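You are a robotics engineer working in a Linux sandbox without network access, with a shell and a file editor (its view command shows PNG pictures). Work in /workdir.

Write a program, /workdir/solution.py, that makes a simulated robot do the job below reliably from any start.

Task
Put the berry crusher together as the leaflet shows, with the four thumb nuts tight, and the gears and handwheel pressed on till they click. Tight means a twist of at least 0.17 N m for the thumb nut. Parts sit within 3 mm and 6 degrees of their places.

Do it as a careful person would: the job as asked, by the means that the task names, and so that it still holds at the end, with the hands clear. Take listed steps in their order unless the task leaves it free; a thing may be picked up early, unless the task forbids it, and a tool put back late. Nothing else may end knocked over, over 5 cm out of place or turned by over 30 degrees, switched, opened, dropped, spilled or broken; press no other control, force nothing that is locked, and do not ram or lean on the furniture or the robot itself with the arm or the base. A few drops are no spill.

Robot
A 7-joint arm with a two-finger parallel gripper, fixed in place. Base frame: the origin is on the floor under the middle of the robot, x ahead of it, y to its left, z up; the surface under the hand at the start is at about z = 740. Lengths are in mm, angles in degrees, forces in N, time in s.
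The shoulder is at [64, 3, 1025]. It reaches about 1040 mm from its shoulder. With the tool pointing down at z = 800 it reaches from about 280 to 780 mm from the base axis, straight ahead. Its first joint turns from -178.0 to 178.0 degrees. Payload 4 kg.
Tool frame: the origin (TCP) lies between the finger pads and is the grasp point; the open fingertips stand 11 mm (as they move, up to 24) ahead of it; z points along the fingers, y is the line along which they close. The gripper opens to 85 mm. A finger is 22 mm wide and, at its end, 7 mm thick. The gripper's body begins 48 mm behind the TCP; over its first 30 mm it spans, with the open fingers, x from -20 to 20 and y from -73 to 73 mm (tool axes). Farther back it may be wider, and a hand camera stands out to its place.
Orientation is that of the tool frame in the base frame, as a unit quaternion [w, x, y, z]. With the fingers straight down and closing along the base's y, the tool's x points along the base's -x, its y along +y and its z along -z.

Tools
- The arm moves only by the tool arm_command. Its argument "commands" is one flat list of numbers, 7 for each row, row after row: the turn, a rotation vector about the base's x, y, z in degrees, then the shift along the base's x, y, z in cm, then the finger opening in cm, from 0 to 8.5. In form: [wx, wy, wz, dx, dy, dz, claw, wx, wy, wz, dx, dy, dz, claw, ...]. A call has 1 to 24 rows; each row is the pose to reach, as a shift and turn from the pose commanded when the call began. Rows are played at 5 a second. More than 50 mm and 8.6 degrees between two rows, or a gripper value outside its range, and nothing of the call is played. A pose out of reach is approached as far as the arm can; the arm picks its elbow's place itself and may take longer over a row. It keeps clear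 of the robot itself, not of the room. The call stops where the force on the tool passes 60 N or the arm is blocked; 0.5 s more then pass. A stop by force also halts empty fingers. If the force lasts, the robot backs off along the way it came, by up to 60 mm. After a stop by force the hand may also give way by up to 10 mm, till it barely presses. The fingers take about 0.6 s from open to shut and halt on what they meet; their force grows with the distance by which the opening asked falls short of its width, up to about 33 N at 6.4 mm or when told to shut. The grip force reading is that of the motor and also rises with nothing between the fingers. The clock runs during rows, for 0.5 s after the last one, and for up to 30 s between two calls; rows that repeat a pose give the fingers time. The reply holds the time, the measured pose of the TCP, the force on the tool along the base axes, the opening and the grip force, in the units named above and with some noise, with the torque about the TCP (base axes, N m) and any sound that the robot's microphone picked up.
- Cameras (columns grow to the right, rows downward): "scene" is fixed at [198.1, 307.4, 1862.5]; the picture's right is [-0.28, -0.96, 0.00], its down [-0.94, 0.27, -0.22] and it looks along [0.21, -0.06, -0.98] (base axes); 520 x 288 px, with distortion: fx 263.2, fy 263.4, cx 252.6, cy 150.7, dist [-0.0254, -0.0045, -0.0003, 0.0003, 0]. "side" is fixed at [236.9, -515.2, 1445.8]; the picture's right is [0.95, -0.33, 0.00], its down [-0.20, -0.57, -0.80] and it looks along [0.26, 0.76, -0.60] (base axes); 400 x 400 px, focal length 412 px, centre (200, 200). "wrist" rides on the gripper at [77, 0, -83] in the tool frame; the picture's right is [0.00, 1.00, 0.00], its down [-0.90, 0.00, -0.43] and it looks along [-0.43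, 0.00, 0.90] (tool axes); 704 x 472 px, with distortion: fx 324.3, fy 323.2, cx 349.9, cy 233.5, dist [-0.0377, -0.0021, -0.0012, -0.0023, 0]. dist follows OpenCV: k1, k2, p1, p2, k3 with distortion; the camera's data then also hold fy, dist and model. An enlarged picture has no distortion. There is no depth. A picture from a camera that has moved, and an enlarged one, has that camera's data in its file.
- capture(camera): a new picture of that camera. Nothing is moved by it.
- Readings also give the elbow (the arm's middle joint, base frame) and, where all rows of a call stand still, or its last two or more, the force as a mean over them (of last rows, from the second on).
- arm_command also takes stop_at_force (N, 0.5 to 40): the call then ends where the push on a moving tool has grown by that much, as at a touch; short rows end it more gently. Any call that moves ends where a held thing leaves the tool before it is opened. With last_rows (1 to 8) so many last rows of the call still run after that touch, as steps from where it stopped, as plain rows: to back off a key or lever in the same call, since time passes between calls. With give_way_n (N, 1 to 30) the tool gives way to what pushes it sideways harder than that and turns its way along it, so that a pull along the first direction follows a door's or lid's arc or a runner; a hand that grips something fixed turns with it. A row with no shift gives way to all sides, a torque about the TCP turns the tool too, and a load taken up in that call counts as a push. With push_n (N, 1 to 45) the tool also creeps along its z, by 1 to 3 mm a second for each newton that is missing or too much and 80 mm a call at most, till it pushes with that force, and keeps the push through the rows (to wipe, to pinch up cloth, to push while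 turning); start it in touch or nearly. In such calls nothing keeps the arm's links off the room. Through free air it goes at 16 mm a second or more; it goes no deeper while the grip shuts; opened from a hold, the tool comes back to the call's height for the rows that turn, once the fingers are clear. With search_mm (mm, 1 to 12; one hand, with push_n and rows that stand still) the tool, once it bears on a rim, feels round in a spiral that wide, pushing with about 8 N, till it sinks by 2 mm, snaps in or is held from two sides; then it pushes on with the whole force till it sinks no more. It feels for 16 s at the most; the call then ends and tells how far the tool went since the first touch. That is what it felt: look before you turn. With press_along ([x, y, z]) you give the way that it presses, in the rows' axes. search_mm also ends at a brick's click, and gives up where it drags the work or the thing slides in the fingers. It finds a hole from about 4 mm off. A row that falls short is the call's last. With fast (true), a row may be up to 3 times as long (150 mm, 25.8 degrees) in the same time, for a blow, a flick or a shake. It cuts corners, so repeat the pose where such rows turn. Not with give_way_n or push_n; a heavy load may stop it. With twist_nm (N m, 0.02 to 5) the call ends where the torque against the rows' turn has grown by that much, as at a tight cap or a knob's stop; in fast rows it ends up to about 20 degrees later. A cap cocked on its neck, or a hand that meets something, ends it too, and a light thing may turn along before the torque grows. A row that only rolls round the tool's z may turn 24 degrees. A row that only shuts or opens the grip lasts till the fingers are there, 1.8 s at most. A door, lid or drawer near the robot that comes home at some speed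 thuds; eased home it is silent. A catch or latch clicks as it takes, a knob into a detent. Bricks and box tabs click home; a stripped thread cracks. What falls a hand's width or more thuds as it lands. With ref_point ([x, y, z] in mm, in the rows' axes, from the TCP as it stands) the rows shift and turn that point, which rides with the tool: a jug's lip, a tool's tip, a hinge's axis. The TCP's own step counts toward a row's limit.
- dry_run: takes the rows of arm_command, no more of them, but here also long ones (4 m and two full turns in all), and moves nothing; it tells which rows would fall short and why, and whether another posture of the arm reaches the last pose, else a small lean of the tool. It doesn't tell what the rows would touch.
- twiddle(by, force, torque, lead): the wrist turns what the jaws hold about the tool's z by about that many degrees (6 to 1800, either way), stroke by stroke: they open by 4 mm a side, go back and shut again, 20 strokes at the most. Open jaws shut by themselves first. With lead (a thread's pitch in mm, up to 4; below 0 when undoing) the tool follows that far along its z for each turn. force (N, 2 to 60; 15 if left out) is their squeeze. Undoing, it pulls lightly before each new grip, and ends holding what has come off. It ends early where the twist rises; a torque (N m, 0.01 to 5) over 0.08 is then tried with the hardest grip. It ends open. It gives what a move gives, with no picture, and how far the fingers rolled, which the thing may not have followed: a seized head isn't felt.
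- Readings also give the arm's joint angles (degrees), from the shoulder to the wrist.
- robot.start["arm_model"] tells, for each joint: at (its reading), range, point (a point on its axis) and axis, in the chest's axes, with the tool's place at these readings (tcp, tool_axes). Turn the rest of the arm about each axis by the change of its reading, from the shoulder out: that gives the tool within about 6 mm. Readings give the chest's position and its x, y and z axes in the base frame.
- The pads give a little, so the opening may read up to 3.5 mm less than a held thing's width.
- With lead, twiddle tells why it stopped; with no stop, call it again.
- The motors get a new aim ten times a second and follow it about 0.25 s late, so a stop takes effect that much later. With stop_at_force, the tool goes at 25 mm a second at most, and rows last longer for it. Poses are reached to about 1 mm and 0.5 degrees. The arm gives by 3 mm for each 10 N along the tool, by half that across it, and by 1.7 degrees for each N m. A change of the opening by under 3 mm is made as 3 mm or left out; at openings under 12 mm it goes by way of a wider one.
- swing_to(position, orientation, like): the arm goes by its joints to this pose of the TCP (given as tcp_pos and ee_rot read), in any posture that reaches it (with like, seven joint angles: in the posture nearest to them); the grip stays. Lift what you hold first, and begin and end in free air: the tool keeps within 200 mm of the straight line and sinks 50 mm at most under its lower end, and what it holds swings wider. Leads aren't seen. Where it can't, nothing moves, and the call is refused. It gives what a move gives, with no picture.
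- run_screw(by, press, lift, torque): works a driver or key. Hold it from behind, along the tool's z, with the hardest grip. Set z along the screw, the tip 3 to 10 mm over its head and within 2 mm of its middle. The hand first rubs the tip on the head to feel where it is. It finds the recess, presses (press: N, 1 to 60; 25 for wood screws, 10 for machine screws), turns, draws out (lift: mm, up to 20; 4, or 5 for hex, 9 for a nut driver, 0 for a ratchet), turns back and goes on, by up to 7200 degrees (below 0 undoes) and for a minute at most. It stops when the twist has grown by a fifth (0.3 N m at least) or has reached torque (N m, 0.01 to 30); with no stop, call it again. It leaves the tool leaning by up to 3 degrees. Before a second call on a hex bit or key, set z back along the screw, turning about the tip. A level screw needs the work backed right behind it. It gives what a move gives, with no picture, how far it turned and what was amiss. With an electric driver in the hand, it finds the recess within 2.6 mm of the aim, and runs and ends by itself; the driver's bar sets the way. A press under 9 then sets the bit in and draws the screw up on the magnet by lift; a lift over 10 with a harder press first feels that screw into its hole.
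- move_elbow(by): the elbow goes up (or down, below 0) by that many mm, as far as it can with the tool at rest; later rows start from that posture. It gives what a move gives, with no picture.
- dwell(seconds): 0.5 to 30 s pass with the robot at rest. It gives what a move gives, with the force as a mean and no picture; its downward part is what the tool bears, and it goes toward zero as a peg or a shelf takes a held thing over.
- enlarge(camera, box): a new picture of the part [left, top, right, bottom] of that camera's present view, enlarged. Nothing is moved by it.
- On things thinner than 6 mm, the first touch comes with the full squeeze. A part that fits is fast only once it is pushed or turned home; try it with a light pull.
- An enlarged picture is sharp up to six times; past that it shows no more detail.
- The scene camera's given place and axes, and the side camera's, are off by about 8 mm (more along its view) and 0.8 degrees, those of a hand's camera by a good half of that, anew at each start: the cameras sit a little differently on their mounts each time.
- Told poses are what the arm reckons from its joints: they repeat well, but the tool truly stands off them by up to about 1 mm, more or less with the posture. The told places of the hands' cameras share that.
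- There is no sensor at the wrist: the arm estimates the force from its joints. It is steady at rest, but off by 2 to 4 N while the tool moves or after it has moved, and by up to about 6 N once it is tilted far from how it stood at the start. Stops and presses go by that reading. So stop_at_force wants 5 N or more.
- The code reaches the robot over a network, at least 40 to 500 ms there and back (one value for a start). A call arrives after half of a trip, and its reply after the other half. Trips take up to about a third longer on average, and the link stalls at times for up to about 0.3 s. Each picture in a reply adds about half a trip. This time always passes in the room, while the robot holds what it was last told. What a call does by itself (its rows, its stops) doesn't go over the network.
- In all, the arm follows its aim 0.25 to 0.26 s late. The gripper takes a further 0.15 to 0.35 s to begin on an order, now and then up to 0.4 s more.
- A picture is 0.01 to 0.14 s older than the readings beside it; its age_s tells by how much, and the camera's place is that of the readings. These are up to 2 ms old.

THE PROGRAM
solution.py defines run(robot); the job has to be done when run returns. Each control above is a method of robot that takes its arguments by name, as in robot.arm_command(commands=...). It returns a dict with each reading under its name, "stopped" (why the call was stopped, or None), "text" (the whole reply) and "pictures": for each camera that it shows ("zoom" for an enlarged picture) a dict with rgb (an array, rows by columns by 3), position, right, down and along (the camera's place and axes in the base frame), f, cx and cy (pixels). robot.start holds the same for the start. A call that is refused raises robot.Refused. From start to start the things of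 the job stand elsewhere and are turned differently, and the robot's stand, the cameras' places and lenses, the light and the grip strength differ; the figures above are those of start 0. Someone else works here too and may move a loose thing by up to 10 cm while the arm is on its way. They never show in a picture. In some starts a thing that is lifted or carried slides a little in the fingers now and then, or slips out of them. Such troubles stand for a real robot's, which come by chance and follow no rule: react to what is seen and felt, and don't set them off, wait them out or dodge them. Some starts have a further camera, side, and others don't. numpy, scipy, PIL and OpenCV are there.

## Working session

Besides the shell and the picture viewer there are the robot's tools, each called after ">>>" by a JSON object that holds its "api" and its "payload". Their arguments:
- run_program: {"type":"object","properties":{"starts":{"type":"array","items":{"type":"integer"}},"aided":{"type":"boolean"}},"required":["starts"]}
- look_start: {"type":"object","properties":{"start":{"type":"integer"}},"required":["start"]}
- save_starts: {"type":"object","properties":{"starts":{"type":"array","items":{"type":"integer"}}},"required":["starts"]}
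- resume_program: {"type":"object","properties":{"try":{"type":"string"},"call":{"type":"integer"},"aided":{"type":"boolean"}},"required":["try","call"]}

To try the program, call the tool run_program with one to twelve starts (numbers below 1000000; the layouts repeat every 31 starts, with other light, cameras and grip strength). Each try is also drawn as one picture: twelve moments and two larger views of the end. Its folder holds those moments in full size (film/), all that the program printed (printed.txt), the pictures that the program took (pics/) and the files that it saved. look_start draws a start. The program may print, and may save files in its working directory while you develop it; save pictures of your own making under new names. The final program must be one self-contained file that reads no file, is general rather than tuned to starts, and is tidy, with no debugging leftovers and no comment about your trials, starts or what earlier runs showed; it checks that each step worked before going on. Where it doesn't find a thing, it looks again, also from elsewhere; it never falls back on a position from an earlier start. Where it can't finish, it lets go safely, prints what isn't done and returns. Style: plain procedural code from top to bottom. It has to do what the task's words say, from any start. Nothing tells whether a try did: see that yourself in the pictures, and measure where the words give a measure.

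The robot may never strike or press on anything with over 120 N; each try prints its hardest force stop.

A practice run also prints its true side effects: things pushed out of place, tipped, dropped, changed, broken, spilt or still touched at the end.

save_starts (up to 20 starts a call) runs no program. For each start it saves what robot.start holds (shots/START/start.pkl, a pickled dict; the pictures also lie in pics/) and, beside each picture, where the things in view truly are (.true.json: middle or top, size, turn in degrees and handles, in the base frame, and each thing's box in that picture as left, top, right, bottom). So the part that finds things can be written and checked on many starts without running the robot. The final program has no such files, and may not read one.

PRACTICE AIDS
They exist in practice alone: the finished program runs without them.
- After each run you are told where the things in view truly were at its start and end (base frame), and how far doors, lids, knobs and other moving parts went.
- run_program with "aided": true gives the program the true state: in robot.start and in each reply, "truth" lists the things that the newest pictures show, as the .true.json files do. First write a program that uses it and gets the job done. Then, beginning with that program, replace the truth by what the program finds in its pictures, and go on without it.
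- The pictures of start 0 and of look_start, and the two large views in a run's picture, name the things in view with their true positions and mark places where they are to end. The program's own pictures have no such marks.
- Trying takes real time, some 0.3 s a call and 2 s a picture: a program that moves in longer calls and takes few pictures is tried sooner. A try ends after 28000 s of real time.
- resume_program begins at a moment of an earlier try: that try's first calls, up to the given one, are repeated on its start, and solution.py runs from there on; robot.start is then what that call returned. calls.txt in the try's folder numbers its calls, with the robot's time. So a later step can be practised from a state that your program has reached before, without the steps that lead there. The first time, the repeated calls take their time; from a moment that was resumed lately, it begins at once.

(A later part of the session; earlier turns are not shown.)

```bash
cd /workdir && ls && ls dev src && wc -l src/* && cat dev/build.sh && cat dev/t3.py && cat dev/t7.py
```

```text
__pycache__
dev
pics
runs
shots
solution.py
src
start0
dev:
b1.py
ba0.py
base0.py
build.sh
crop.py
d1.py
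d2.py
d3.py
d4.py
debug.py
eng.py
g1.py
kin0.py
l1.py
l2.py
l3.py
l4.py
l5.py
l6.py
l7.py
m1.py
m2.py
m3.py
m4.py
m_frame.py
m_frame2.py
m_gear.py
m_grip.py
m_leaf.py
m_pan.py
m_parts.py
m_parts2.py
m_parts3.py
m_tip.py
meas.py
mont.py
p1.py
p2.py
p3.py
p4.py
p5.py
p6.py
r1.py
r2.py
raw.py
resume.sh
story.py
story2.py
story3.py
sum.sh
sum2.sh
t1.py
t2.py
t3.py
t3b.py
t4.py
t5.py
t6.py
t7.py
t_survey.py
w1.py

src:
10_geom.py
20_solids.py
30_vision.py
40_parts.py
50_motion.py
60_find.py
65_detect.py
67_lost.py
70_plan.py
75_handle.py
80_steps.py
90_run.py
    85 src/10_geom.py
   103 src/20_solids.py
   201 src/30_vision.py
   150 src/40_parts.py
   182 src/50_motion.py
   190 src/60_find.py
   178 src/65_detect.py
   258 src/67_lost.py
   374 src/70_plan.py
   186 src/75_handle.py
   252 src/80_steps.py
    28 src/90_run.py
  2187 total
#!/bin/bash
# build.sh main.py : dev build with the debug layer ; build.sh final
cd /workdir
if [ "$1" = final ]; then python3 dev/strip.py > solution.py; else cat src/*.py dev/debug.py "$@" > solution.py; fi
python3 -m py_compile solution.py
_fit_part, _survey, _make_steps, _leave = fit_part, survey, make_steps, leave
def fit_part(step): _fit_part(step); checkpoint(f's{sum(t.seated for t in S.things)-1}')
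def survey(): _survey(); checkpoint('s0')
def leave(step):
    import resource; log('END', step and step.name, 'rss', resource.getrusage(resource.RUSAGE_SELF).ru_maxrss//1024); _leave(step)
if '_STATE' in globals():
    def begin(robot): restore(robot)
    def calibrate(): pass
    def survey(): pass
    def make_steps(): return _make_steps()[sum(t.seated for t in S.things)-1:]
# whole assembly with drops injected at about the times of the real ones
_travel, _fit_part, _survey, _leave = travel, fit_part, survey, leave
_DROPS = {}
def survey():
    global _RNG
    _survey(); checkpoint('s0'); _RNG = np.random.default_rng(int(abs(S.frame[0, 3]) * 7) + 11)
def travel(T, floor=0.0, opening=None):
    if not S.held: return _travel(T, floor, opening)
    name = S.held.kind.name; done = _DROPS.get(len(S.steps), 0)
    chance = {'wheel': (1, .4), 'hopper': (1, .6), 'pan': (.5, .2)}.get(name, (.14, .05))
    if done > 1 or _RNG.uniform() > chance[done]: return _travel(T, floor, opening)
    _DROPS[len(S.steps)] = done + 1; poses = [S.aim]
    for P in route(T): poses += line(poses[-1], P, 25)
    n = int(_RNG.uniform(4, max(5, min(len(poses), 30))))
    rows = poses[1:n + 3] + [poses[min(n + 2, len(poses) - 1)]]
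    first = max(0, n - 12)
    if first: play(rows[:first])
    claws = [0.0 if i < n - 2 else (S.held.width + 14) / 10 for i in range(len(rows))]
    cmd = [[*rotation_vector(P[:3, :3] @ S.aim[:3, :3].T), *(P[:3, 3] - S.aim[:3, 3]) / 10, c] for P, c in list(zip(rows, claws))[first:]]
    take_readings(S.robot.arm_command(commands=np.round(cmd, 4).ravel().tolist()))
    S.aim = S.tool; S.opening = S.held.width + 14
    if name == 'wheel': set_opening(70)
    log('## DROP', name, 'natural', apply(inverse(S.frame), (S.tool @ S.held.grip)[:3, 3]), n, len(poses))
    raise Trouble('injected')
def fit_part(step):
    try:
        _fit_part(step); log('## OK', step.name) if len(S.steps) in _DROPS else None
    except Hopeless as e:
        log('## FAILED', step.name, e); print('failed', step.name, e)
        if step.name != 'wheel': raise
        if S.held: set_opening(60); S.held = None
    checkpoint(f's{sum(t.seated for t in S.things)-1}')
def leave(step):
    import resource; log('END', step and step.name, 'rss', resource.getrusage(resource.RUSAGE_SELF).ru_maxrss//1024); _leave(step)
```

```bash
cd /workdir && cat src/67_lost.py
```

```text
# ---------------------------------------------------------------- finding a part that was moved or has fallen

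# The evidence that each view has to give for a part, where it differs from the usual.
PROOF = {'guard': 8, 'red roller': 7, 'blue roller': 7, 'pan': 12, 'hopper': 12}


def new_colour(kind, view):
    """Pixels of a kind's colour that no known thing explains; for bare metal, those that lack the colour they should have."""
    colours = ['beige', 'green', 'red', 'blue', 'bronze', 'black', 'paper', None]
    solids = [(apply(thing.T, solid.reshape(-1, 3)), thing.kind.colour) for thing in S.things for solid in thing.kind.model.solids]
    expected = np.zeros(view.rgb.shape[:2], np.uint8)
    for corners, colour in sorted(solids, key=lambda entry: entry[0][:, 2].max()):
        hull = cv2.convexHull(project(view, corners).astype(np.int32))
        if hull.min() > -9000:
            cv2.fillConvexPoly(expected, hull, colours.index(colour))
    if kind.colour:
        return colour_mask(view, kind.colour) * (expected != colours.index(kind.colour))
    return sum((1 - colour_mask(view, colour)) * (expected == k) for k, colour in enumerate(colours[:5]))


def colour_blobs(kind, views, middle, reach, top):
    """The middles of the blobs in space, up to the height top, on whose colour the views agree; the likeliest first."""
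    steps, levels = np.arange(-reach, reach, 4.0), np.arange(3.0, top, 8)
    votes, seen = np.zeros((2, len(levels) + 1, len(steps), len(steps)), np.float32)
    for view in views:
        masks, free = [colour_mask(view, 'beige')] + [new_colour(kind, view)] * len(levels), open_pixels(view)
        for k, z in enumerate((0, *levels)):
            pixels = project(view, np.stack(np.broadcast_arrays(middle[0] + steps, middle[1] + steps[:, None], S.bench + z), -1))
            shown = in_picture(view, pixels) * sample(free, pixels)
            votes[k] += shown * sample(masks[k], pixels)
            seen[k] += shown
    share = ndimage.uniform_filter(votes / np.maximum(seen, 2.4), (1, 2, 2))
    on_bench = ((ndimage.uniform_filter(share[0], 41) > 0.55) & bool(kind.colour)).astype(np.uint8)
    for outline, free in [(S.used_bench, 1)] + [(footprint(thing.kind, thing.T), 0) for thing in loose('leaflet')]:
        cv2.fillConvexPoly(on_bench, ((outline - middle[:2] + reach) / 4).astype(np.int32), free)
    share = share[1:] * on_bench
    bridge = 1 + int((kind.model.high - kind.model.low).max() / 24)
    labels, count = ndimage.label(ndimage.maximum_filter(share > 0.55, (1, bridge, bridge)))
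    labels *= share > 0.55
    index = np.arange(1, count + 1)
    bulk = ndimage.sum(share ** 4, labels, index) * 4 * 4 * 8 / np.prod(kind.model.high - kind.model.low)
    centres = ndimage.center_of_mass(share ** 8, labels, index)
    return [np.array([middle[0] - reach + 4 * x, middle[1] - reach + 4 * y, S.bench + 3 + 8 * z])
            for size, (z, y, x) in sorted(zip(bulk, centres), key=lambda blob: abs(np.log(blob[0]))) if 0.03 < size < 12]


def leads(kind, views, middle, reach, top):
    """Places, each with a likely turn, where a thing may be: by its upright outline or by its colour."""
    poses = [pose(middle_of(kind, T), T[:3, :3]) for T in candidates(kind, views, middle, reach, 2, 0.6)]
    blobs = colour_blobs(kind, views, middle, reach, top)[:3]
    return [pose(blob) for blob in blobs] + [T for T in poses if all(norm(T[:3, 3] - blob) > 6 for blob in blobs)]


def refined(kind, views, T, cover):
    """Fit a thing in all six degrees of freedom; gives the evidence for it, its pose and the share of edges met."""
    motions = twists(pose(middle_of(kind, T)), (X, Y, Z), (X, Y, Z))
    T = coarse_fit(views, kind.model, T, motions[:3], (3, 3, 4), cover)[0]
    T, met = fine_fit(views, kind.model, T, motions, cover, (2.5, 2, 1.5, 1, 1, 0.7, 0.5, 0.5))
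    length = sum(visible_edges(view, kind.model, T, cover).weights.sum() for view in views)
    return (met - 0.35) * abs(met - 0.35) * length, T, met


def locate(kind, views, lead):
    """The best fit of a thing near a lead, on whichever side it lies or leans."""
    model, cover = kind.model, cover_for(lead)
    size = norm(model.high - model.low)
    step, motions = min(30, 1400 / size), twists(pose(lead[:3, 3]), (X, Y, Z), (X, Y, Z))
    fits = []
    for side in kind.sides:
        M = rest_pose(kind, side)
        M[:3, 3] -= middle_of(kind, M)
        spans = (9, 9, 16, min(step, period_of(kind, M) + 1) / 2)
        guesses = [coarse_fit(views, model, lead @ turn(Z, yaw) @ M, motions[[0, 1, 2, 5]], spans, cover)
                   for yaw in np.arange(0, period_of(kind, M) or 1, step)]
        for T, _ in sorted(guesses, key=lambda fit: -fit[1])[:2]:
            leaning = coarse_fit(views, model, raised(T, 10), twists(pose(middle_of(kind, T) + 10 * Z), (Z,), (X, Y)), (18, 18, 18), cover)[0]
            fits += [refined(kind, views, start, cover) for start in (T, leaning)]
    centre, extent = pose(middle_of(kind, np.eye(4))), model.high - model.low
    for _ in range(2):
        best = max(fits, key=lambda fit: fit[0])[1]
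        best = coarse_fit(views, model, best, twists(best, (np.eye(3)[extent.argmax()],)), (extent.max() / 3,), cover)[0]
        for angle in (0, 90, 180, 270) if kind.pinches else (0,):
            T = best @ centre @ turn(Y, angle) @ inverse(centre)
            for along, across, about in ((X, Y, Z), (Y, Z, X), (Z, X, Y)):
                T = coarse_fit(views, model, T, twists(T @ centre, (along, across), (about,)), (4, 4, 18), cover)[0]
            fits.append(refined(kind, views, T, cover))
    fits.sort(key=lambda fit: -fit[0])
    log('   locate', kind.name, apply(inverse(S.frame), lead[:3, 3]).round(), [(round(f[0]), round(float(f[2]), 2), f[1][2, :3].round(1).tolist()) for f in fits[:4]])
    return fits[0]


def straight_edges(views, middle):
    """The normals of the planes through the cameras and the straight edges round a place, with the edges' lengths."""
    normals = []
    for view in views:
        segments = cv2.createLineSegmentDetector().detect(view.rgb[:, :, 1].copy())[0]
        rays = unit(on_level(view, segments, S.bench) - view.T[:3, 3]).reshape(-1, 2, 3)
        near = np.linalg.norm(np.cross(rays.mean(1), middle - view.T[:3, 3]), axis=1) < 150
        normals += list(np.cross(*rays[near].transpose(1, 0, 2)))
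    return unit(normals), np.linalg.norm(normals, axis=1)


def square_axes(views, middle):
    """Sets of three axes along which many straight edges run: the frame's, then those of other things."""
    normals, lengths = straight_edges(views, middle)
    found = [S.frame[:3, :3]]
    for _ in range(3):
        lengths = lengths * np.where(abs(normals @ found[-1]).min(1) < 0.015, 0.2, 1)
        longest = normals[np.argsort(-lengths)[:20]]
        a, b, c = (longest[i.ravel()] for i in np.indices((len(longest),) * 3))
        first = unit(np.cross(a, b))
        second = unit(np.cross(first, c))
        axes = np.stack([first, second, np.cross(first, second)], -1)
        axes = axes[np.linalg.det(axes) > 0.9]
        found.append(max(axes, key=lambda R: lengths @ np.exp(-(abs(normals @ R).min(1) / 0.015) ** 2)))
    return found


def locate_box(kind, views, lead):
    """The best fit of the pan or the hopper round about a lead, however it leans."""
    model, middle, cover = kind.model, lead[:3, 3], cover_for(lead)
    to_middle, motions = pose(-middle_of(kind, np.eye(4))), twists(np.eye(4), (X, Y, Z))
    quarters = [R for R in Rotation.create_group('O').as_matrix().round() if R[:, 0].sum() > 0]
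    guesses = [coarse_fit(views, model, pose((*middle[:2], S.bench + level), axes @ R) @ to_middle, motions, (70, 70, 45))
               for axes in square_axes(views, middle) for R in quarters for level in (65, 145)]
    fits = []
    for T, _ in sorted(guesses, key=lambda fit: -fit[1])[:10]:
        T = coarse_fit(views, model, T, motions, (14, 14, 14), cover)[0]
        fits.append(refined(kind, views, refined(kind, views, T, cover)[1], cover))
    fits.sort(key=lambda fit: (not could_lie(kind, fit[1]), -fit[0]))
    log('   box', kind.name, [(round(f[0]), round(float(f[2]), 2), apply(inverse(S.frame), middle_of(kind, f[1])).round().tolist(), f[1][2, :3].round(1).tolist()) for f in fits[:3]])
    return fits[0]


def settled(kind, T):
    """The exact pose of a thing that is seen to rest on the bench; else its pose as seen."""
    if 'roller' in kind.name:
        T = T @ turn(X, heading(T[2, [2, 1]]) * -1)
    if kind.name == 'guard' and T[2, 2] < -0.7:
        T = T @ shift(z=40) @ turn(X, 180)
    side = lying_side(kind, T)
    M = rest_pose(kind, side)
    flat = T @ inverse(M)
    if angle_between(flat[:3, 2], Z) < 6 and abs(flat[2, 3] - S.bench) < 2:
        middle = middle_of(kind, T)
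        return flat_pose(*middle[:2], S.bench, heading(flat[:3, 0])) @ M
    return T


def views_round(kind, place):
    """Pictures of a place on the bench from three sides, enlarged for a small thing."""
    rise = 65 if kind.name in BOXES else 0
    middle, views = np.array([*place[:2], S.bench + 35 + rise]), []
    for roll, lean in ((100, (8, -8)), (0, (-4, 0)), (-100, (8, 8))):
        poses = (viewpoint(middle, 330, roll + aside, (lean[0] + more, lean[1]))
                 for aside in (0, 35, -35) for more in (0, 8, 16, 24, -8, -16, 32))
        T = next((T for T in poses if strain(T) < np.inf and clearance(hand_model(85), T) > 15), None)
        if T is not None:
            travel(T, 220 + rise, opening=85)
            views.append(look() if rise else look_closely())
    return views


def could_lie(kind, T):
    """Whether a thing in this pose rests on the bench or on other things, and not well inside them."""
    points = apply(T, kind.model.points)
    height = points[:, 2].min() - S.bench
    twin = any(other.kind is kind and norm(middle_of(kind, other.T) - middle_of(kind, T)) < 12 for other in S.things)
    leaflet = next(iter(loose('leaflet')), None)
    firm = [plane for thing in S.things if thing.seated or thing is leaflet for plane in placed_planes(thing.kind.model.walls, thing.T)]
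    apart = inside(cover_for(T), points, -1).mean() < 0.3 and inside(firm, points, -1).mean() < (0.06 if kind.name in BOXES else 0.15)
    return apart and not twin and height > -4 and min(height, clearance(kind.model, T, leaflet)) < 8


def fallen(kind, T):
    """A pose let down till the thing meets the bench or a known thing."""
    while apply(T, kind.model.corners)[:, 2].min() > S.bench + 3 and clearance(kind.model, T) > 3:
        T = raised(T, -3)
    return T


def trial_fits(kind, views, guess):
    """Fits of a thing in the pose of a guess, on a free seat near it, and round about."""
    middle = middle_of(kind, guess)
    seats = [S.frame @ step.seat for step in S.steps if step.name == kind.name]
    for T in [guess] + [seat for seat in seats if norm(seat[:2, 3] - middle[:2]) < 80]:
        yield refined(kind, views, T, cover_for(T))
    if kind.name in BOXES:
        yield from (locate_box(kind, views, lead) for lead in [pose(middle)] + leads(kind, views, middle, 260, 150)[:3])
    else:
        narrowed = [SimpleNamespace(**{**vars(view), 'heed': 50 + 205 * cv2.dilate(new_colour(kind, view), np.ones((9, 9)))}) for view in views]
        for lead in leads(kind, views, middle, 150, 150) + [pose(middle_of(kind, fallen(kind, guess)))]:
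            yield locate(kind, narrowed, lead)


def identify(kind, views, guess, demand=1.0):
    """Add a thing to the known things if the views show enough of its edges in or round about a pose; tells if they do."""
    fits, proof = [], demand * len(views) * PROOF.get(kind.name, 15)
    for evidence, T, met in trial_fits(kind, views, guess):
        plain = evidence > proof and met > (0.35 + 0.25 * demand) * kind.plainness
        if plain and colour_share(kind, views, T) > 0.3 and could_lie(kind, T):
            fits.append((evidence, T, met))
            if met > 0.75 * kind.plainness and evidence > 1.3 * proof:
                break
    if fits:
        T = settled(kind, max(fits, key=lambda fit: fit[0])[1])
        log('FOUND', kind.name, apply(inverse(S.frame), middle_of(kind, T)), T[2, :3], max(fits, key=lambda fit: fit[0])[2], 'ev', max(fit[0] for fit in fits))
        for view in views: show(view, [(kind.model, T)], cover_for(T))
        add_thing(kind, T, stray=True)
    return bool(fits)


def has_shifted(thing, views):
    """Whether the views have a good sight of a loose thing's place, and miss it there."""
    model, cover = thing.kind.model, cover_for(thing.T, thing)
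    if thing.seated or thing.kind.name in ('rack', 'leaflet'):
        return False
    if sum(len(visible_edges(view, model, thing.T, cover).index) > 0.2 * len(model.points) for view in views) < 2:
        return False
    met = fine_fit(views, model, thing.T, twists(thing.T, (X, Y, Z), (Z,)), cover, (2, 1.5, 1, 0.7, 0.5), 3)[1]
    log('   there?', thing.kind.name, met)
    return met < PRESENT * thing.kind.plainness


def inspect(kind, guess, demand):
    """Look closely for a thing in and round about a pose, and for the things that it may have pushed aside."""
    views = views_round(kind, middle_of(kind, guess))
    if len(views) < 2:
        return
    shifted = [thing for thing in S.things if has_shifted(thing, views)]
    S.things = [thing for thing in S.things if not any(thing is other for other in shifted)]
    identify(kind, views, guess, demand)
    for thing in shifted:
        if identify(thing.kind, views, thing.T):
            continue
        if could_lie(thing.kind, thing.T):
            S.things.append(thing)
        else:
            forget(thing)


def find_all(kind):
    """Look for things of a kind that are not where they were: round about, all over the bench, round about for less."""
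    last_seen = [S.last_seen.get(kind.name, S.frame)]
    for sweep, demand in [(sweep, 1.0) for sweep in (None, *SWEEPS)] + [(None, 0.5)]:
        if missing(kind):
            guesses = leads(kind, survey_views(*sweep), S.frame[:3, 3], 620, 24)[:3] + [S.frame] if sweep else last_seen
            for guess in guesses:
                if missing(kind):
                    with suppress(Trouble):
                        inspect(kind, guess, demand)


def forget(thing):
    S.things = [other for other in S.things if other is not thing]
    S.last_seen[thing.kind.name] = thing.T
```

```bash
cd /workdir && cat src/70_plan.py
```

```text
# ---------------------------------------------------------------- choosing grasps

def grasp(point, bearing, tilt, floor, width, cost=0.0, tipping=0.0, past=None):
    """A tool pose in a part's own axes, with the pads on a point and their lowest corner on the level floor.

    The fingers close square to the bearing and tilt about that line; past sets how far that corner lies beyond the point.
    They come in the pose pick and hold in the pose G, which differ where their closing tips the part.
    """
    sin, cos = np.sin(np.radians(tilt)), np.cos(np.radians(tilt))
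    drop = point[2] - floor
    tip = np.array([0, 0, (drop - 11 * abs(sin)) / cos])
    if past is not None:
        tip = np.array([np.sign(tilt) * (past * cos + drop * abs(sin) - 11), 0, drop * cos - past * abs(sin)])
    G, pick = (pose(point) @ turn(Z, bearing) @ turn(X, lean) @ turn(Y, tilt) @ turn(X, 180) @ pose(tip - fingertip(width) * Z)
               for lean in (0, tipping))
    return SimpleNamespace(G=G, pick=pick, width=width, tilt=tilt, side=-Z, cost=cost + abs(tilt) / 25 + abs(tipping) / 6)


def wall_grasps(half_x, half_y, top):
    """Grasps on the four thin walls of an open box."""
    grasps = []
    for side, across, along in ((0, half_y, half_x), (180, half_y, half_x), (90, half_x, half_y), (270, half_x, half_y)):
        for offset, flip, tipping in product((0, -0.3, 0.3, -0.6, 0.6), (1, -1), (0, 8, 16, 24)):
            point = apply(turn(Z, side), (offset * along, across, top - 6))
            grasps += [grasp(point, side + 90 - 90 * flip, tilt, top - 19, 3, 8 * abs(offset), -flip * tipping)
                       for tilt in (0, -8, 8, -16, 16, -25, 25, -35, 35) + (-45, 45, -55, 55) * (offset == 0)]
    return grasps


def grasps_for(name):
    tilts = (0, -8, 8, -16, 16, -24, 24, -32, 32, -40, 40)
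    if name == 'pan':
        return wall_grasps(51.4, 68.4, 40)
    if name == 'hopper':
        return wall_grasps(71.7, 64.7, 88)
    if name == 'bearing':
        return [grasp((0, 0, 15), b, t, floor, width, floor / 4 - 1)
                for b, width in ((90, 20.8), (270, 20.8), (0, 36), (180, 36)) for t in tilts for floor in (4, 7.5)]
    if name == 'bar':
        return [grasp((0, y, 10), b, t, floor, 19.6, floor / 4 - 0.75 + abs(y) / 7)
                for b in (90, 270) for t in tilts for floor in (3, 7) for y in (0, -12, 12, -30, 30, -48, 48)]
    if name == 'guard':
        return [grasp((0, 0, 35), b, t, 25, 5.8, abs(t) / 10 + abs(tipping), tipping=tipping)
                for b in (0, 180) for t in tilts for tipping in (0, -5, 5, -10, 10)]
    if name == 'nut':
        return [grasp((0, 0, 13), b, t, floor, 25.1, floor / 4 - 1) for b in range(0, 360, 15) for t in tilts[:9] for floor in (4, 7)]
    if 'roller' in name:
        return [grasp((6, 0, 0), b, t, floor, 39, abs(t) / 12 + (floor + 10) / 3, tipping) for b in (0, 180) for t in tilts
                for floor, tipping in ((-10, 0), (-8, -12), (-8, 12), (-5, -22), (-5, 22))]
    floor, width = (7.5, 23.4) if name == 'wheel' else (12.8, 24)
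    grasps = [grasp((0, 0, 18), b, t, floor, width, past=100 / abs(t) - 0.4 if t else None)
              for b in range(0, 360, 15) for t in (0, -22, 22, -30, 30, -38, 38, -46, 46)]
    points = S.kinds[name].model.points
    handle = points[points[:, 2] > 25]
    return [g for g in grasps if gap(hand_model(width + 16), apply(inverse(g.G), handle)) > 8]


def fallen_wheel_grasps():
    """Grasps on the wheel's handle and rim. They set it down as it lay, or so tilted that it tips onto its back."""
    _, on_rim, on_handle = SIDES['wheel']
    holds = [(shift(36, 0, 29 + rise / 5) @ turn(Z, about) @ turn(Y, rise - 90) @ shift(max(0, rise - 30) / 5), 6, 17.8, on_handle, abs(about) / 20)
             for rise in (10, 17, 24, 32, 40, 48) for about in range(-30, 31, 10) if abs(about) <= 54 - rise]
    holds += [(turn(Z, about) @ shift(45.2, 0, 6.7) @ turn(Y, -90) @ turn(Z, 90), 16, 13.4, on_rim, 1) for about in range(45, 316, 15)]
    grasps = []
    for (H, depth, width, side, cost), flip in product(holds, (0, 180)):
        G, rise = H @ turn(Z, flip) @ shift(z=depth - fingertip(width)), angle_between(H[:3, 2], -Z) - 90
        ways = [(rotation(unit(np.cross(H[:3, 2], Z)) * tilt) @ -Z, tilt / 15) for tilt in (rise + 32, rise + 40, rise + 48) if tilt < 59]
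        grasps += [SimpleNamespace(G=G, pick=G, width=width, tilt=90, side=down, cost=cost + price) for down, price in ways + [(side, 0)]]
    return grasps


def fallen_hopper_grasps():
    """Grasps on the hopper's tabs and throat. They set it down on a narrow side."""
    grasps = []
    for spin, flip in product((0, 180), repeat=2):
        on_side, on_rim = turn(Y, 90) @ turn(Z, spin), turn(X, 180) @ turn(Z, spin)
        holds = [(on_side, -Z, grasp((1.5, 0, 70), 90 + flip, tilt, 59, 3)) for tilt in (0, -15, 15, -30, 30)]
        holds += [(on_rim, -np.sign(tilt) * direction(flip), grasp((0, 35.4, -6), flip, tilt, -19, 3)) for tilt in (-45, 45, -55, 55)]
        for M, down, g in holds:
            g.G = g.pick = inverse(M) @ g.G
            g.side = SIDES['hopper'][1] * (np.sign(down @ M[:3, 0]), 1, 1)
            grasps.append(g)
    return grasps


def pinch_grasps(thing):
    """Grasps for a part on any of its sides. Each names the side on which it can set the part down."""
    kind, side = thing.kind, lying_side(thing.kind, thing.T)
    if kind.name == 'wheel':
        return fallen_wheel_grasps()
    if kind.name == 'hopper':
        return fallen_hopper_grasps()
    M, grasps = rest_pose(kind, side), []
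    for (axis, width, point), half in product(pinches_across(kind, side), (90, -90)):
        bearing, point = heading(M[:3, :3] @ axis) + half, apply(M, point)
        cost = norm(point[:2]) / 20
        ways = [(-Z, grasp(point, bearing, tilt, max(point[2] - 8, 1.5) + more, width, cost + more / 4, tipping))
                for tilt, tipping, more in product((0, -20, 20, -40, 40), (0, -8, 8, -16, 16), (0, 3, 6))]
        for tilt in (-45, 45, -35, 35, -55, 55):
            down, (cos, sin, _) = -np.sign(tilt) * direction(bearing), direction(abs(tilt))
            depth = ((apply(M, kind.model.corners) - point) @ down).max()
            ways.append((down, grasp(point, bearing, tilt, max(point[2] - 11 * sin - 4, 1.5), width,
                                     cost + abs(abs(tilt) - 45) / 10 - abs(tilt) / 25, past=max(22 * cos - depth + 1.5, 11 * cos - 4))))
        for down, g in ways:
            g.G, g.pick, g.side = inverse(M) @ g.G, inverse(M) @ g.pick, (down @ M[:3, :3]).round(6)
            if gap(hand_model(width + 6), apply(inverse(g.G), kind.model.points)) > 1:
                grasps.append(g)
    return grasps


def hand_model(opening):
    key = round(opening)
    if key not in S.hands:
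        S.hands[key] = make_model(hand_solids(key), step=4)
    return S.hands[key]


def gap(model, points):
    """About the least distance from the points to a model, if under 30 mm; below zero inside it."""
    points = points[((points > model.low - 30) & (points < model.high + 30)).all(1)]
    return min([30.0] + [(points @ n.T - d).max(1).min() for n, d in model.walls if len(points)])


def clearance(model, T, but=None):
    """How far a model in this pose stays from the known things."""
    least = 30.0
    for thing in S.things:
        if thing is not but and thing is not S.held:
            M, other = inverse(thing.T) @ T, thing.kind.model
            corners = apply(M, box(*np.column_stack([model.low, model.high]).ravel()).reshape(-1, 3))
            if (corners.min(0) < other.high + 30).all() and (corners.max(0) > other.low - 30).all():
                least = min(least, gap(other, apply(M, model.points)), gap(model, apply(inverse(M), other.points)))
    return least


def bench_room(T, opening):
    """The room that the hand's body has to spare over the bench; none if the fingertips would touch."""
    corners = hand_model(opening).corners
    heights = apply(T, corners)[:, 2] - S.bench
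    return heights[corners[:, 2] < -20].min() - 8 if heights.min() > 1 else 0.0


def crowding(T, opening, but=None):
    """The price of the hand's nearness to things in a pose; infinite where it would touch."""
    room = bench_room(T, opening)
    if room > 1:
        room = min(room, clearance(hand_model(opening), T, but))
    return 3 * max(0, 1 - room / 6) ** 2 if room > 1 else np.inf


def pick_options(things, grasps):
    """Ways to take one of these things, each with its opening and its price, the cheapest first."""
    queue = []
    for thing, g in product(things, grasps):
        T = thing.T @ g.pick
        cost = g.cost + max(strain(T), strain(T @ shift(z=-70)), strain(raised(T, 50)))
        cost += 4 * sum(norm((T - other)[:3, 3]) < 15 and norm(rotation_vector(T @ inverse(other))) < 12 for other in S.shunned)
        if cost < np.inf and angle_between(T[:3, 2], -Z) < 61:
            queue.append((cost, len(queue), SimpleNamespace(**vars(g), thing=thing, opening=None)))
    heapq.heapify(queue)
    while queue:
        cost, order, option = heapq.heappop(queue)
        if option.opening:
            yield cost, option
            continue
        T = option.thing.T @ option.pick
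        middle = middle_of(option.thing.kind, option.thing.T)[None]
        cost += 1.5 * hidden(cover_for(T, option.thing), middle, (T @ S.mount)[:3, 3])[0]
        for rank, extra in enumerate((20, 13, 9) if option.width < 10 else (16, 10, 6)):
            opening = option.width + extra
            price = crowding(T, opening, option.thing) + 0.4 * rank
            if price < np.inf and all(crowding(T @ shift(z=-back), opening, option.thing) < np.inf for back in (20, 45, 70)):
                heapq.heappush(queue, (cost + price, order + rank / 3, SimpleNamespace(**{**vars(option), 'opening': opening})))
                if price < 0.4 * rank + 0.4:
                    break


def leaving_price(T, opening, thing):
    """The price of opening the hand in a pose and drawing it back; infinite where that cannot be done."""
    price = crowding(T, opening, thing) if strain(T @ shift(z=-30)) < np.inf else np.inf
    clear = price < np.inf and all(crowding(T @ shift(z=-back), opening, thing) < np.inf for back in (20, 45))
    return price if clear else np.inf


def best_plan(options, places_for, back=50 * Z, spare=14):
    """The cheapest pair of a pick and a place to let go; places_for(option) lists part poses with their prices."""
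    best, least = None, 25.0
    for cost, option in options:
        if cost > least - 1.5:
            break
        places = [(price + max(strain(place @ option.G), strain(pose(back) @ place @ option.G)), place)
                  for place, price in places_for(option)]
        for price, place in sorted(places, key=lambda entry: entry[0]):
            if cost + price < least:
                T = place @ option.G
                total = cost + price + leaving_price(T, release_opening(option, spare), option.thing)
                if total < least and crowding(pose(back) @ T, option.width, option.thing) < np.inf:
                    best, least = (option, place), total
    return best


def free_spots(thing):
    """A few points on the bench, well within reach and far from other things; the best first."""
    others = [footprint(other.kind, other.T) for other in S.things if other is not thing]
    enough, ranked, spots = 60 + abs(thing.kind.model.corners[:, :2]).max(), [], []
    for x, y in product(range(-450, 451, 20), repeat=2):
        spot = apply(S.frame, (x, y, 0))[:2]
        radius, inward = norm(spot - S.shoulder[:2]), cv2.pointPolygonTest(S.used_bench, spot.tolist(), True)
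        if 380 < radius < 640 and inward > 15:
            room = min(enough, inward + 50, *(-cv2.pointPolygonTest(other, spot.tolist(), True) for other in others))
            ranked.append((abs(radius - 520) / 8 + norm(spot - thing.T[:2, 3]) / 10 - room, spot))
    for _, spot in sorted(ranked, key=lambda entry: entry[0]):
        if len(spots) < 6 and all(norm(spot - other) > 70 for other in spots):
            spots.append(spot)
    return spots


def free_places(thing, spot, side):
    """The poses on this side and over this spot in which a thing would stand clear of all others, with their prices."""
    places = []
    for yaw in range(0, 360, 30):
        T = flat_pose(*spot, S.bench, yaw) @ rest_pose(thing.kind, side)
        room = clearance(thing.kind.model, T, thing)
        if room > 10 and all(cv2.pointPolygonTest(S.used_bench, p, True) > -15 for p in footprint(thing.kind, T)[:, 0].tolist()):
            places.append((T, (30 - room) / 10))
    return places


def ways_aside(thing, turns):
    """Pairs of a pick and a free place that leave a part so many quarter turns from upright."""
    kind = thing.kind
    grasps = [g for g in grasps_for(kind.name) + pinch_grasps(thing) if turns_left(kind, g.side) == turns
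              and bench_room(raised(rest_pose(kind, g.side), S.bench) @ g.G, release_opening(g, 14)) > 1]
    options = list(islice(pick_options([thing], grasps), 40))
    for spot in free_spots(thing) if options else ():
        places = {side: free_places(thing, spot, np.array(side)) for side in {tuple(option.side) for _, option in options}}
        while plan := best_plan(options, lambda option: places[tuple(option.side)]):
            yield plan
            places = {side: [entry for entry in entries if entry[0] is not plan[1]] for side, entries in places.items()}


def plan_aside(thing, plan_onward):
    """A pick and a free place for a part, from where it can be turned further upright or plan_onward finds a way."""
    kind, now = thing.kind, thing.T
    for turns in range(turns_left(kind, lying_side(kind, now)) + 1):
        for option, place in islice(ways_aside(thing, turns), 40):
            thing.T = place if turns else place @ inverse(rest_pose(kind, option.side)) @ rest_pose(kind, -Z)
            leads_on = plan_onward([thing]) or any(next(ways_aside(thing, fewer), None) for fewer in range(turns))
            thing.T = now
            if leads_on:
                return option, place


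def plan_shove(thing, opening):
    """The hand's pose behind a thing and the move that pushes it nearest to a free place; None where there is no room."""
    model, hand, spots = thing.kind.model, hand_model(opening), free_spots(thing)
    points, middle = apply(thing.T, model.points), middle_of(thing.kind, thing.T)
    level = points[:, 2].min() + 3 + fingertip(opening)
    points = np.vstack([points - down * Z for down in range(0, 100, 15)])
    room, best, least = min(clearance(model, thing.T, thing), 4) - 1, None, np.inf
    for bearing, roll in product(range(0, 360, 15), (0, 180)):
        way, T = direction(bearing), flat_pose(*middle[:2], level, bearing + roll) @ turn(X, 180)
        behind = (pose(-way * back) @ T for back in range(150, 0, -2))
        T = next((P for P in behind if gap(hand, apply(inverse(P), points)) < 6), None)
        if T is None or max(strain(raised(T, up)) + crowding(raised(T, up), opening, thing) for up in (0, 30, 60, 90)) == np.inf:
            continue
        for length in range(15, 121, 15):
            P, moved = pose(way * length) @ T, pose(way * length) @ thing.T
            if strain(P) + crowding(P, opening, thing) == np.inf or clearance(model, moved, thing) < room:
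                break
            left = min((norm((middle + way * length)[:2] - spot) + 20 * rank for rank, spot in enumerate(spots)), default=np.inf)
            if left < least and length > 15:
                best, least = (T, way * length), left
    return best


def release_opening(held, spare=5):
    return max(held.width + spare, 13)


def headroom(T):
    """How far the hand in this pose, and its load, stay from the bench and from the known things."""
    bodies = [(hand_model(S.width), T), (S.held.kind.model, T @ S.held.grip)] if S.held else [(hand_model(85), T)]
    return min(min(clearance(model, P), apply(P, model.corners)[:, 2].min() - S.bench + 6) for model, P in bodies)


def high_route(T, floor):
    """The lowest way to a pose, up, round and down, that stays clear of things."""
    best, most = None, -np.inf
    for level in np.arange(max(S.bench + floor, min(S.aim[2, 3], T[2, 3])), S.bench + floor + 440, 40):
        start = lifted(S.aim, level)
        poses = [start] + arc(start, lifted(T, level))
        room = min(map(headroom, poses))
        if room > most:
            best, most = poses, room
        if room > 18:
            break
    if most < 0:
        raise Trouble('there is no clear way for the hand')
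    return best


def hazard(points):
    """How bad it is to carry the load over these points: near other things, the frame, the bench's edge or the arm's limits."""
    def beyond(outline):
        return -np.array([cv2.pointPolygonTest(outline, point, True) for point in points.tolist()])

    size = norm((S.held.kind.model.high - S.held.kind.model.low)[:2]) / 2
    total = 1 + np.maximum(beyond(S.used_bench) + 50, 0) / 8 + np.maximum(abs(cdist(points, [S.shoulder[:2]])[:, 0] - 500) - 160, 0) / 10
    total += np.maximum(size + 35 - beyond(footprint(S.kinds['frame'], S.frame)), 0) / 5
    return total + sum(4 * np.clip(1 - beyond(footprint(thing.kind, thing.T)) / (size + 30), 0, 1)
                       for thing in S.things if thing is not S.held)


def safe_track(start, end):
    """The line over the bench, from one point to another, along which a load meets the least hazard."""
    low, high = S.used_bench.min((0, 1)), S.used_bench.max((0, 1))
    points = np.vstack([start, end, np.mgrid[low[0]:high[0]:25, low[1]:high[1]:25].reshape(2, -1).T])
    lengths, hazards = cdist(points, points).astype(np.float32) + 0.01, hazard(points).astype(np.float32)
    near = lengths < 60
    near[0, 1] = True
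    before = dijkstra(near * lengths * np.where(lengths < 60, hazards + hazards[:, None], 1000), False, 1, return_predecessors=True)[1]
    track = [0]
    while track[-1] != 1:
        track.append(before[track[-1]])
    return points[track]


def lowest_rise(T):
    """The least rise of a pose at which the hand and its load are clear of things, as they are all the way above."""
    poses = ((up, within_reach(raised(T, up))) for up in range(320, 0, -8))
    clear = takewhile(lambda entry: headroom(entry[1]) > 18, poses)
    return min(((strain(P) == np.inf, up) for up, P in clear), default=(True, 320))[1]


def into_the_open():
    """The nearest pose beside the present one from which the hand and its load can go straight up."""
    tight = min(4, headroom(S.aim) - 1)
    for distance, bearing in [(0, 0), *product(range(10, 91, 10), range(0, 360, 30))]:
        P = pose(distance * direction(bearing)) @ S.aim
        if strain(P) < np.inf and all(headroom(Q) > tight for Q in line(S.aim, P, 6) + line(P, raised(P, 140), 8)):
            return P
    return S.aim


def low_route(T):
    """The way for a load to a pose: along a safe track, and everywhere as low as is clear. None if the arm cannot follow it."""
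    def load(P):
        return middle_of(S.held.kind, P @ S.held.grip)

    track = safe_track(load(S.aim)[:2], load(T)[:2])
    marks = np.r_[0, np.cumsum(np.linalg.norm(np.diff(track, axis=0), axis=1))]
    poses = [S.aim] + arc(S.aim, T, int(marks[-1] / 24) + 1)
    poses = [pose([np.interp(mark, marks, along) for along in track.T] + [S.bench] - load(P)) @ P
             for P, mark in zip(poses, np.linspace(0, marks[-1], len(poses)))]
    rises = ndimage.maximum_filter1d([lowest_rise(P) for P in poses], 3)
    poses = [within_reach(raised(P, up)) for P, up in zip(poses, rises)]
    easy = [P for P in poses if strain(P) < np.inf]
    return easy if len(easy) > len(poses) - 3 and min(map(headroom, poses)) > 18 else None


def travel(T, floor=0.0, opening=None):
    """Go to a pose by a clear way; the fingers take a new opening once the hand has risen."""
    start = into_the_open()
    if norm(start - S.aim) > 1:
        go(start, step=10)
    unwind()
    poses = (S.held and low_route(T) or high_route(T, floor)) + [T]
    if opening is not None and opening != S.opening:
        go(poses[0])
        S.opening = opening
    go(*poses, step=25 if S.held else 45)
```

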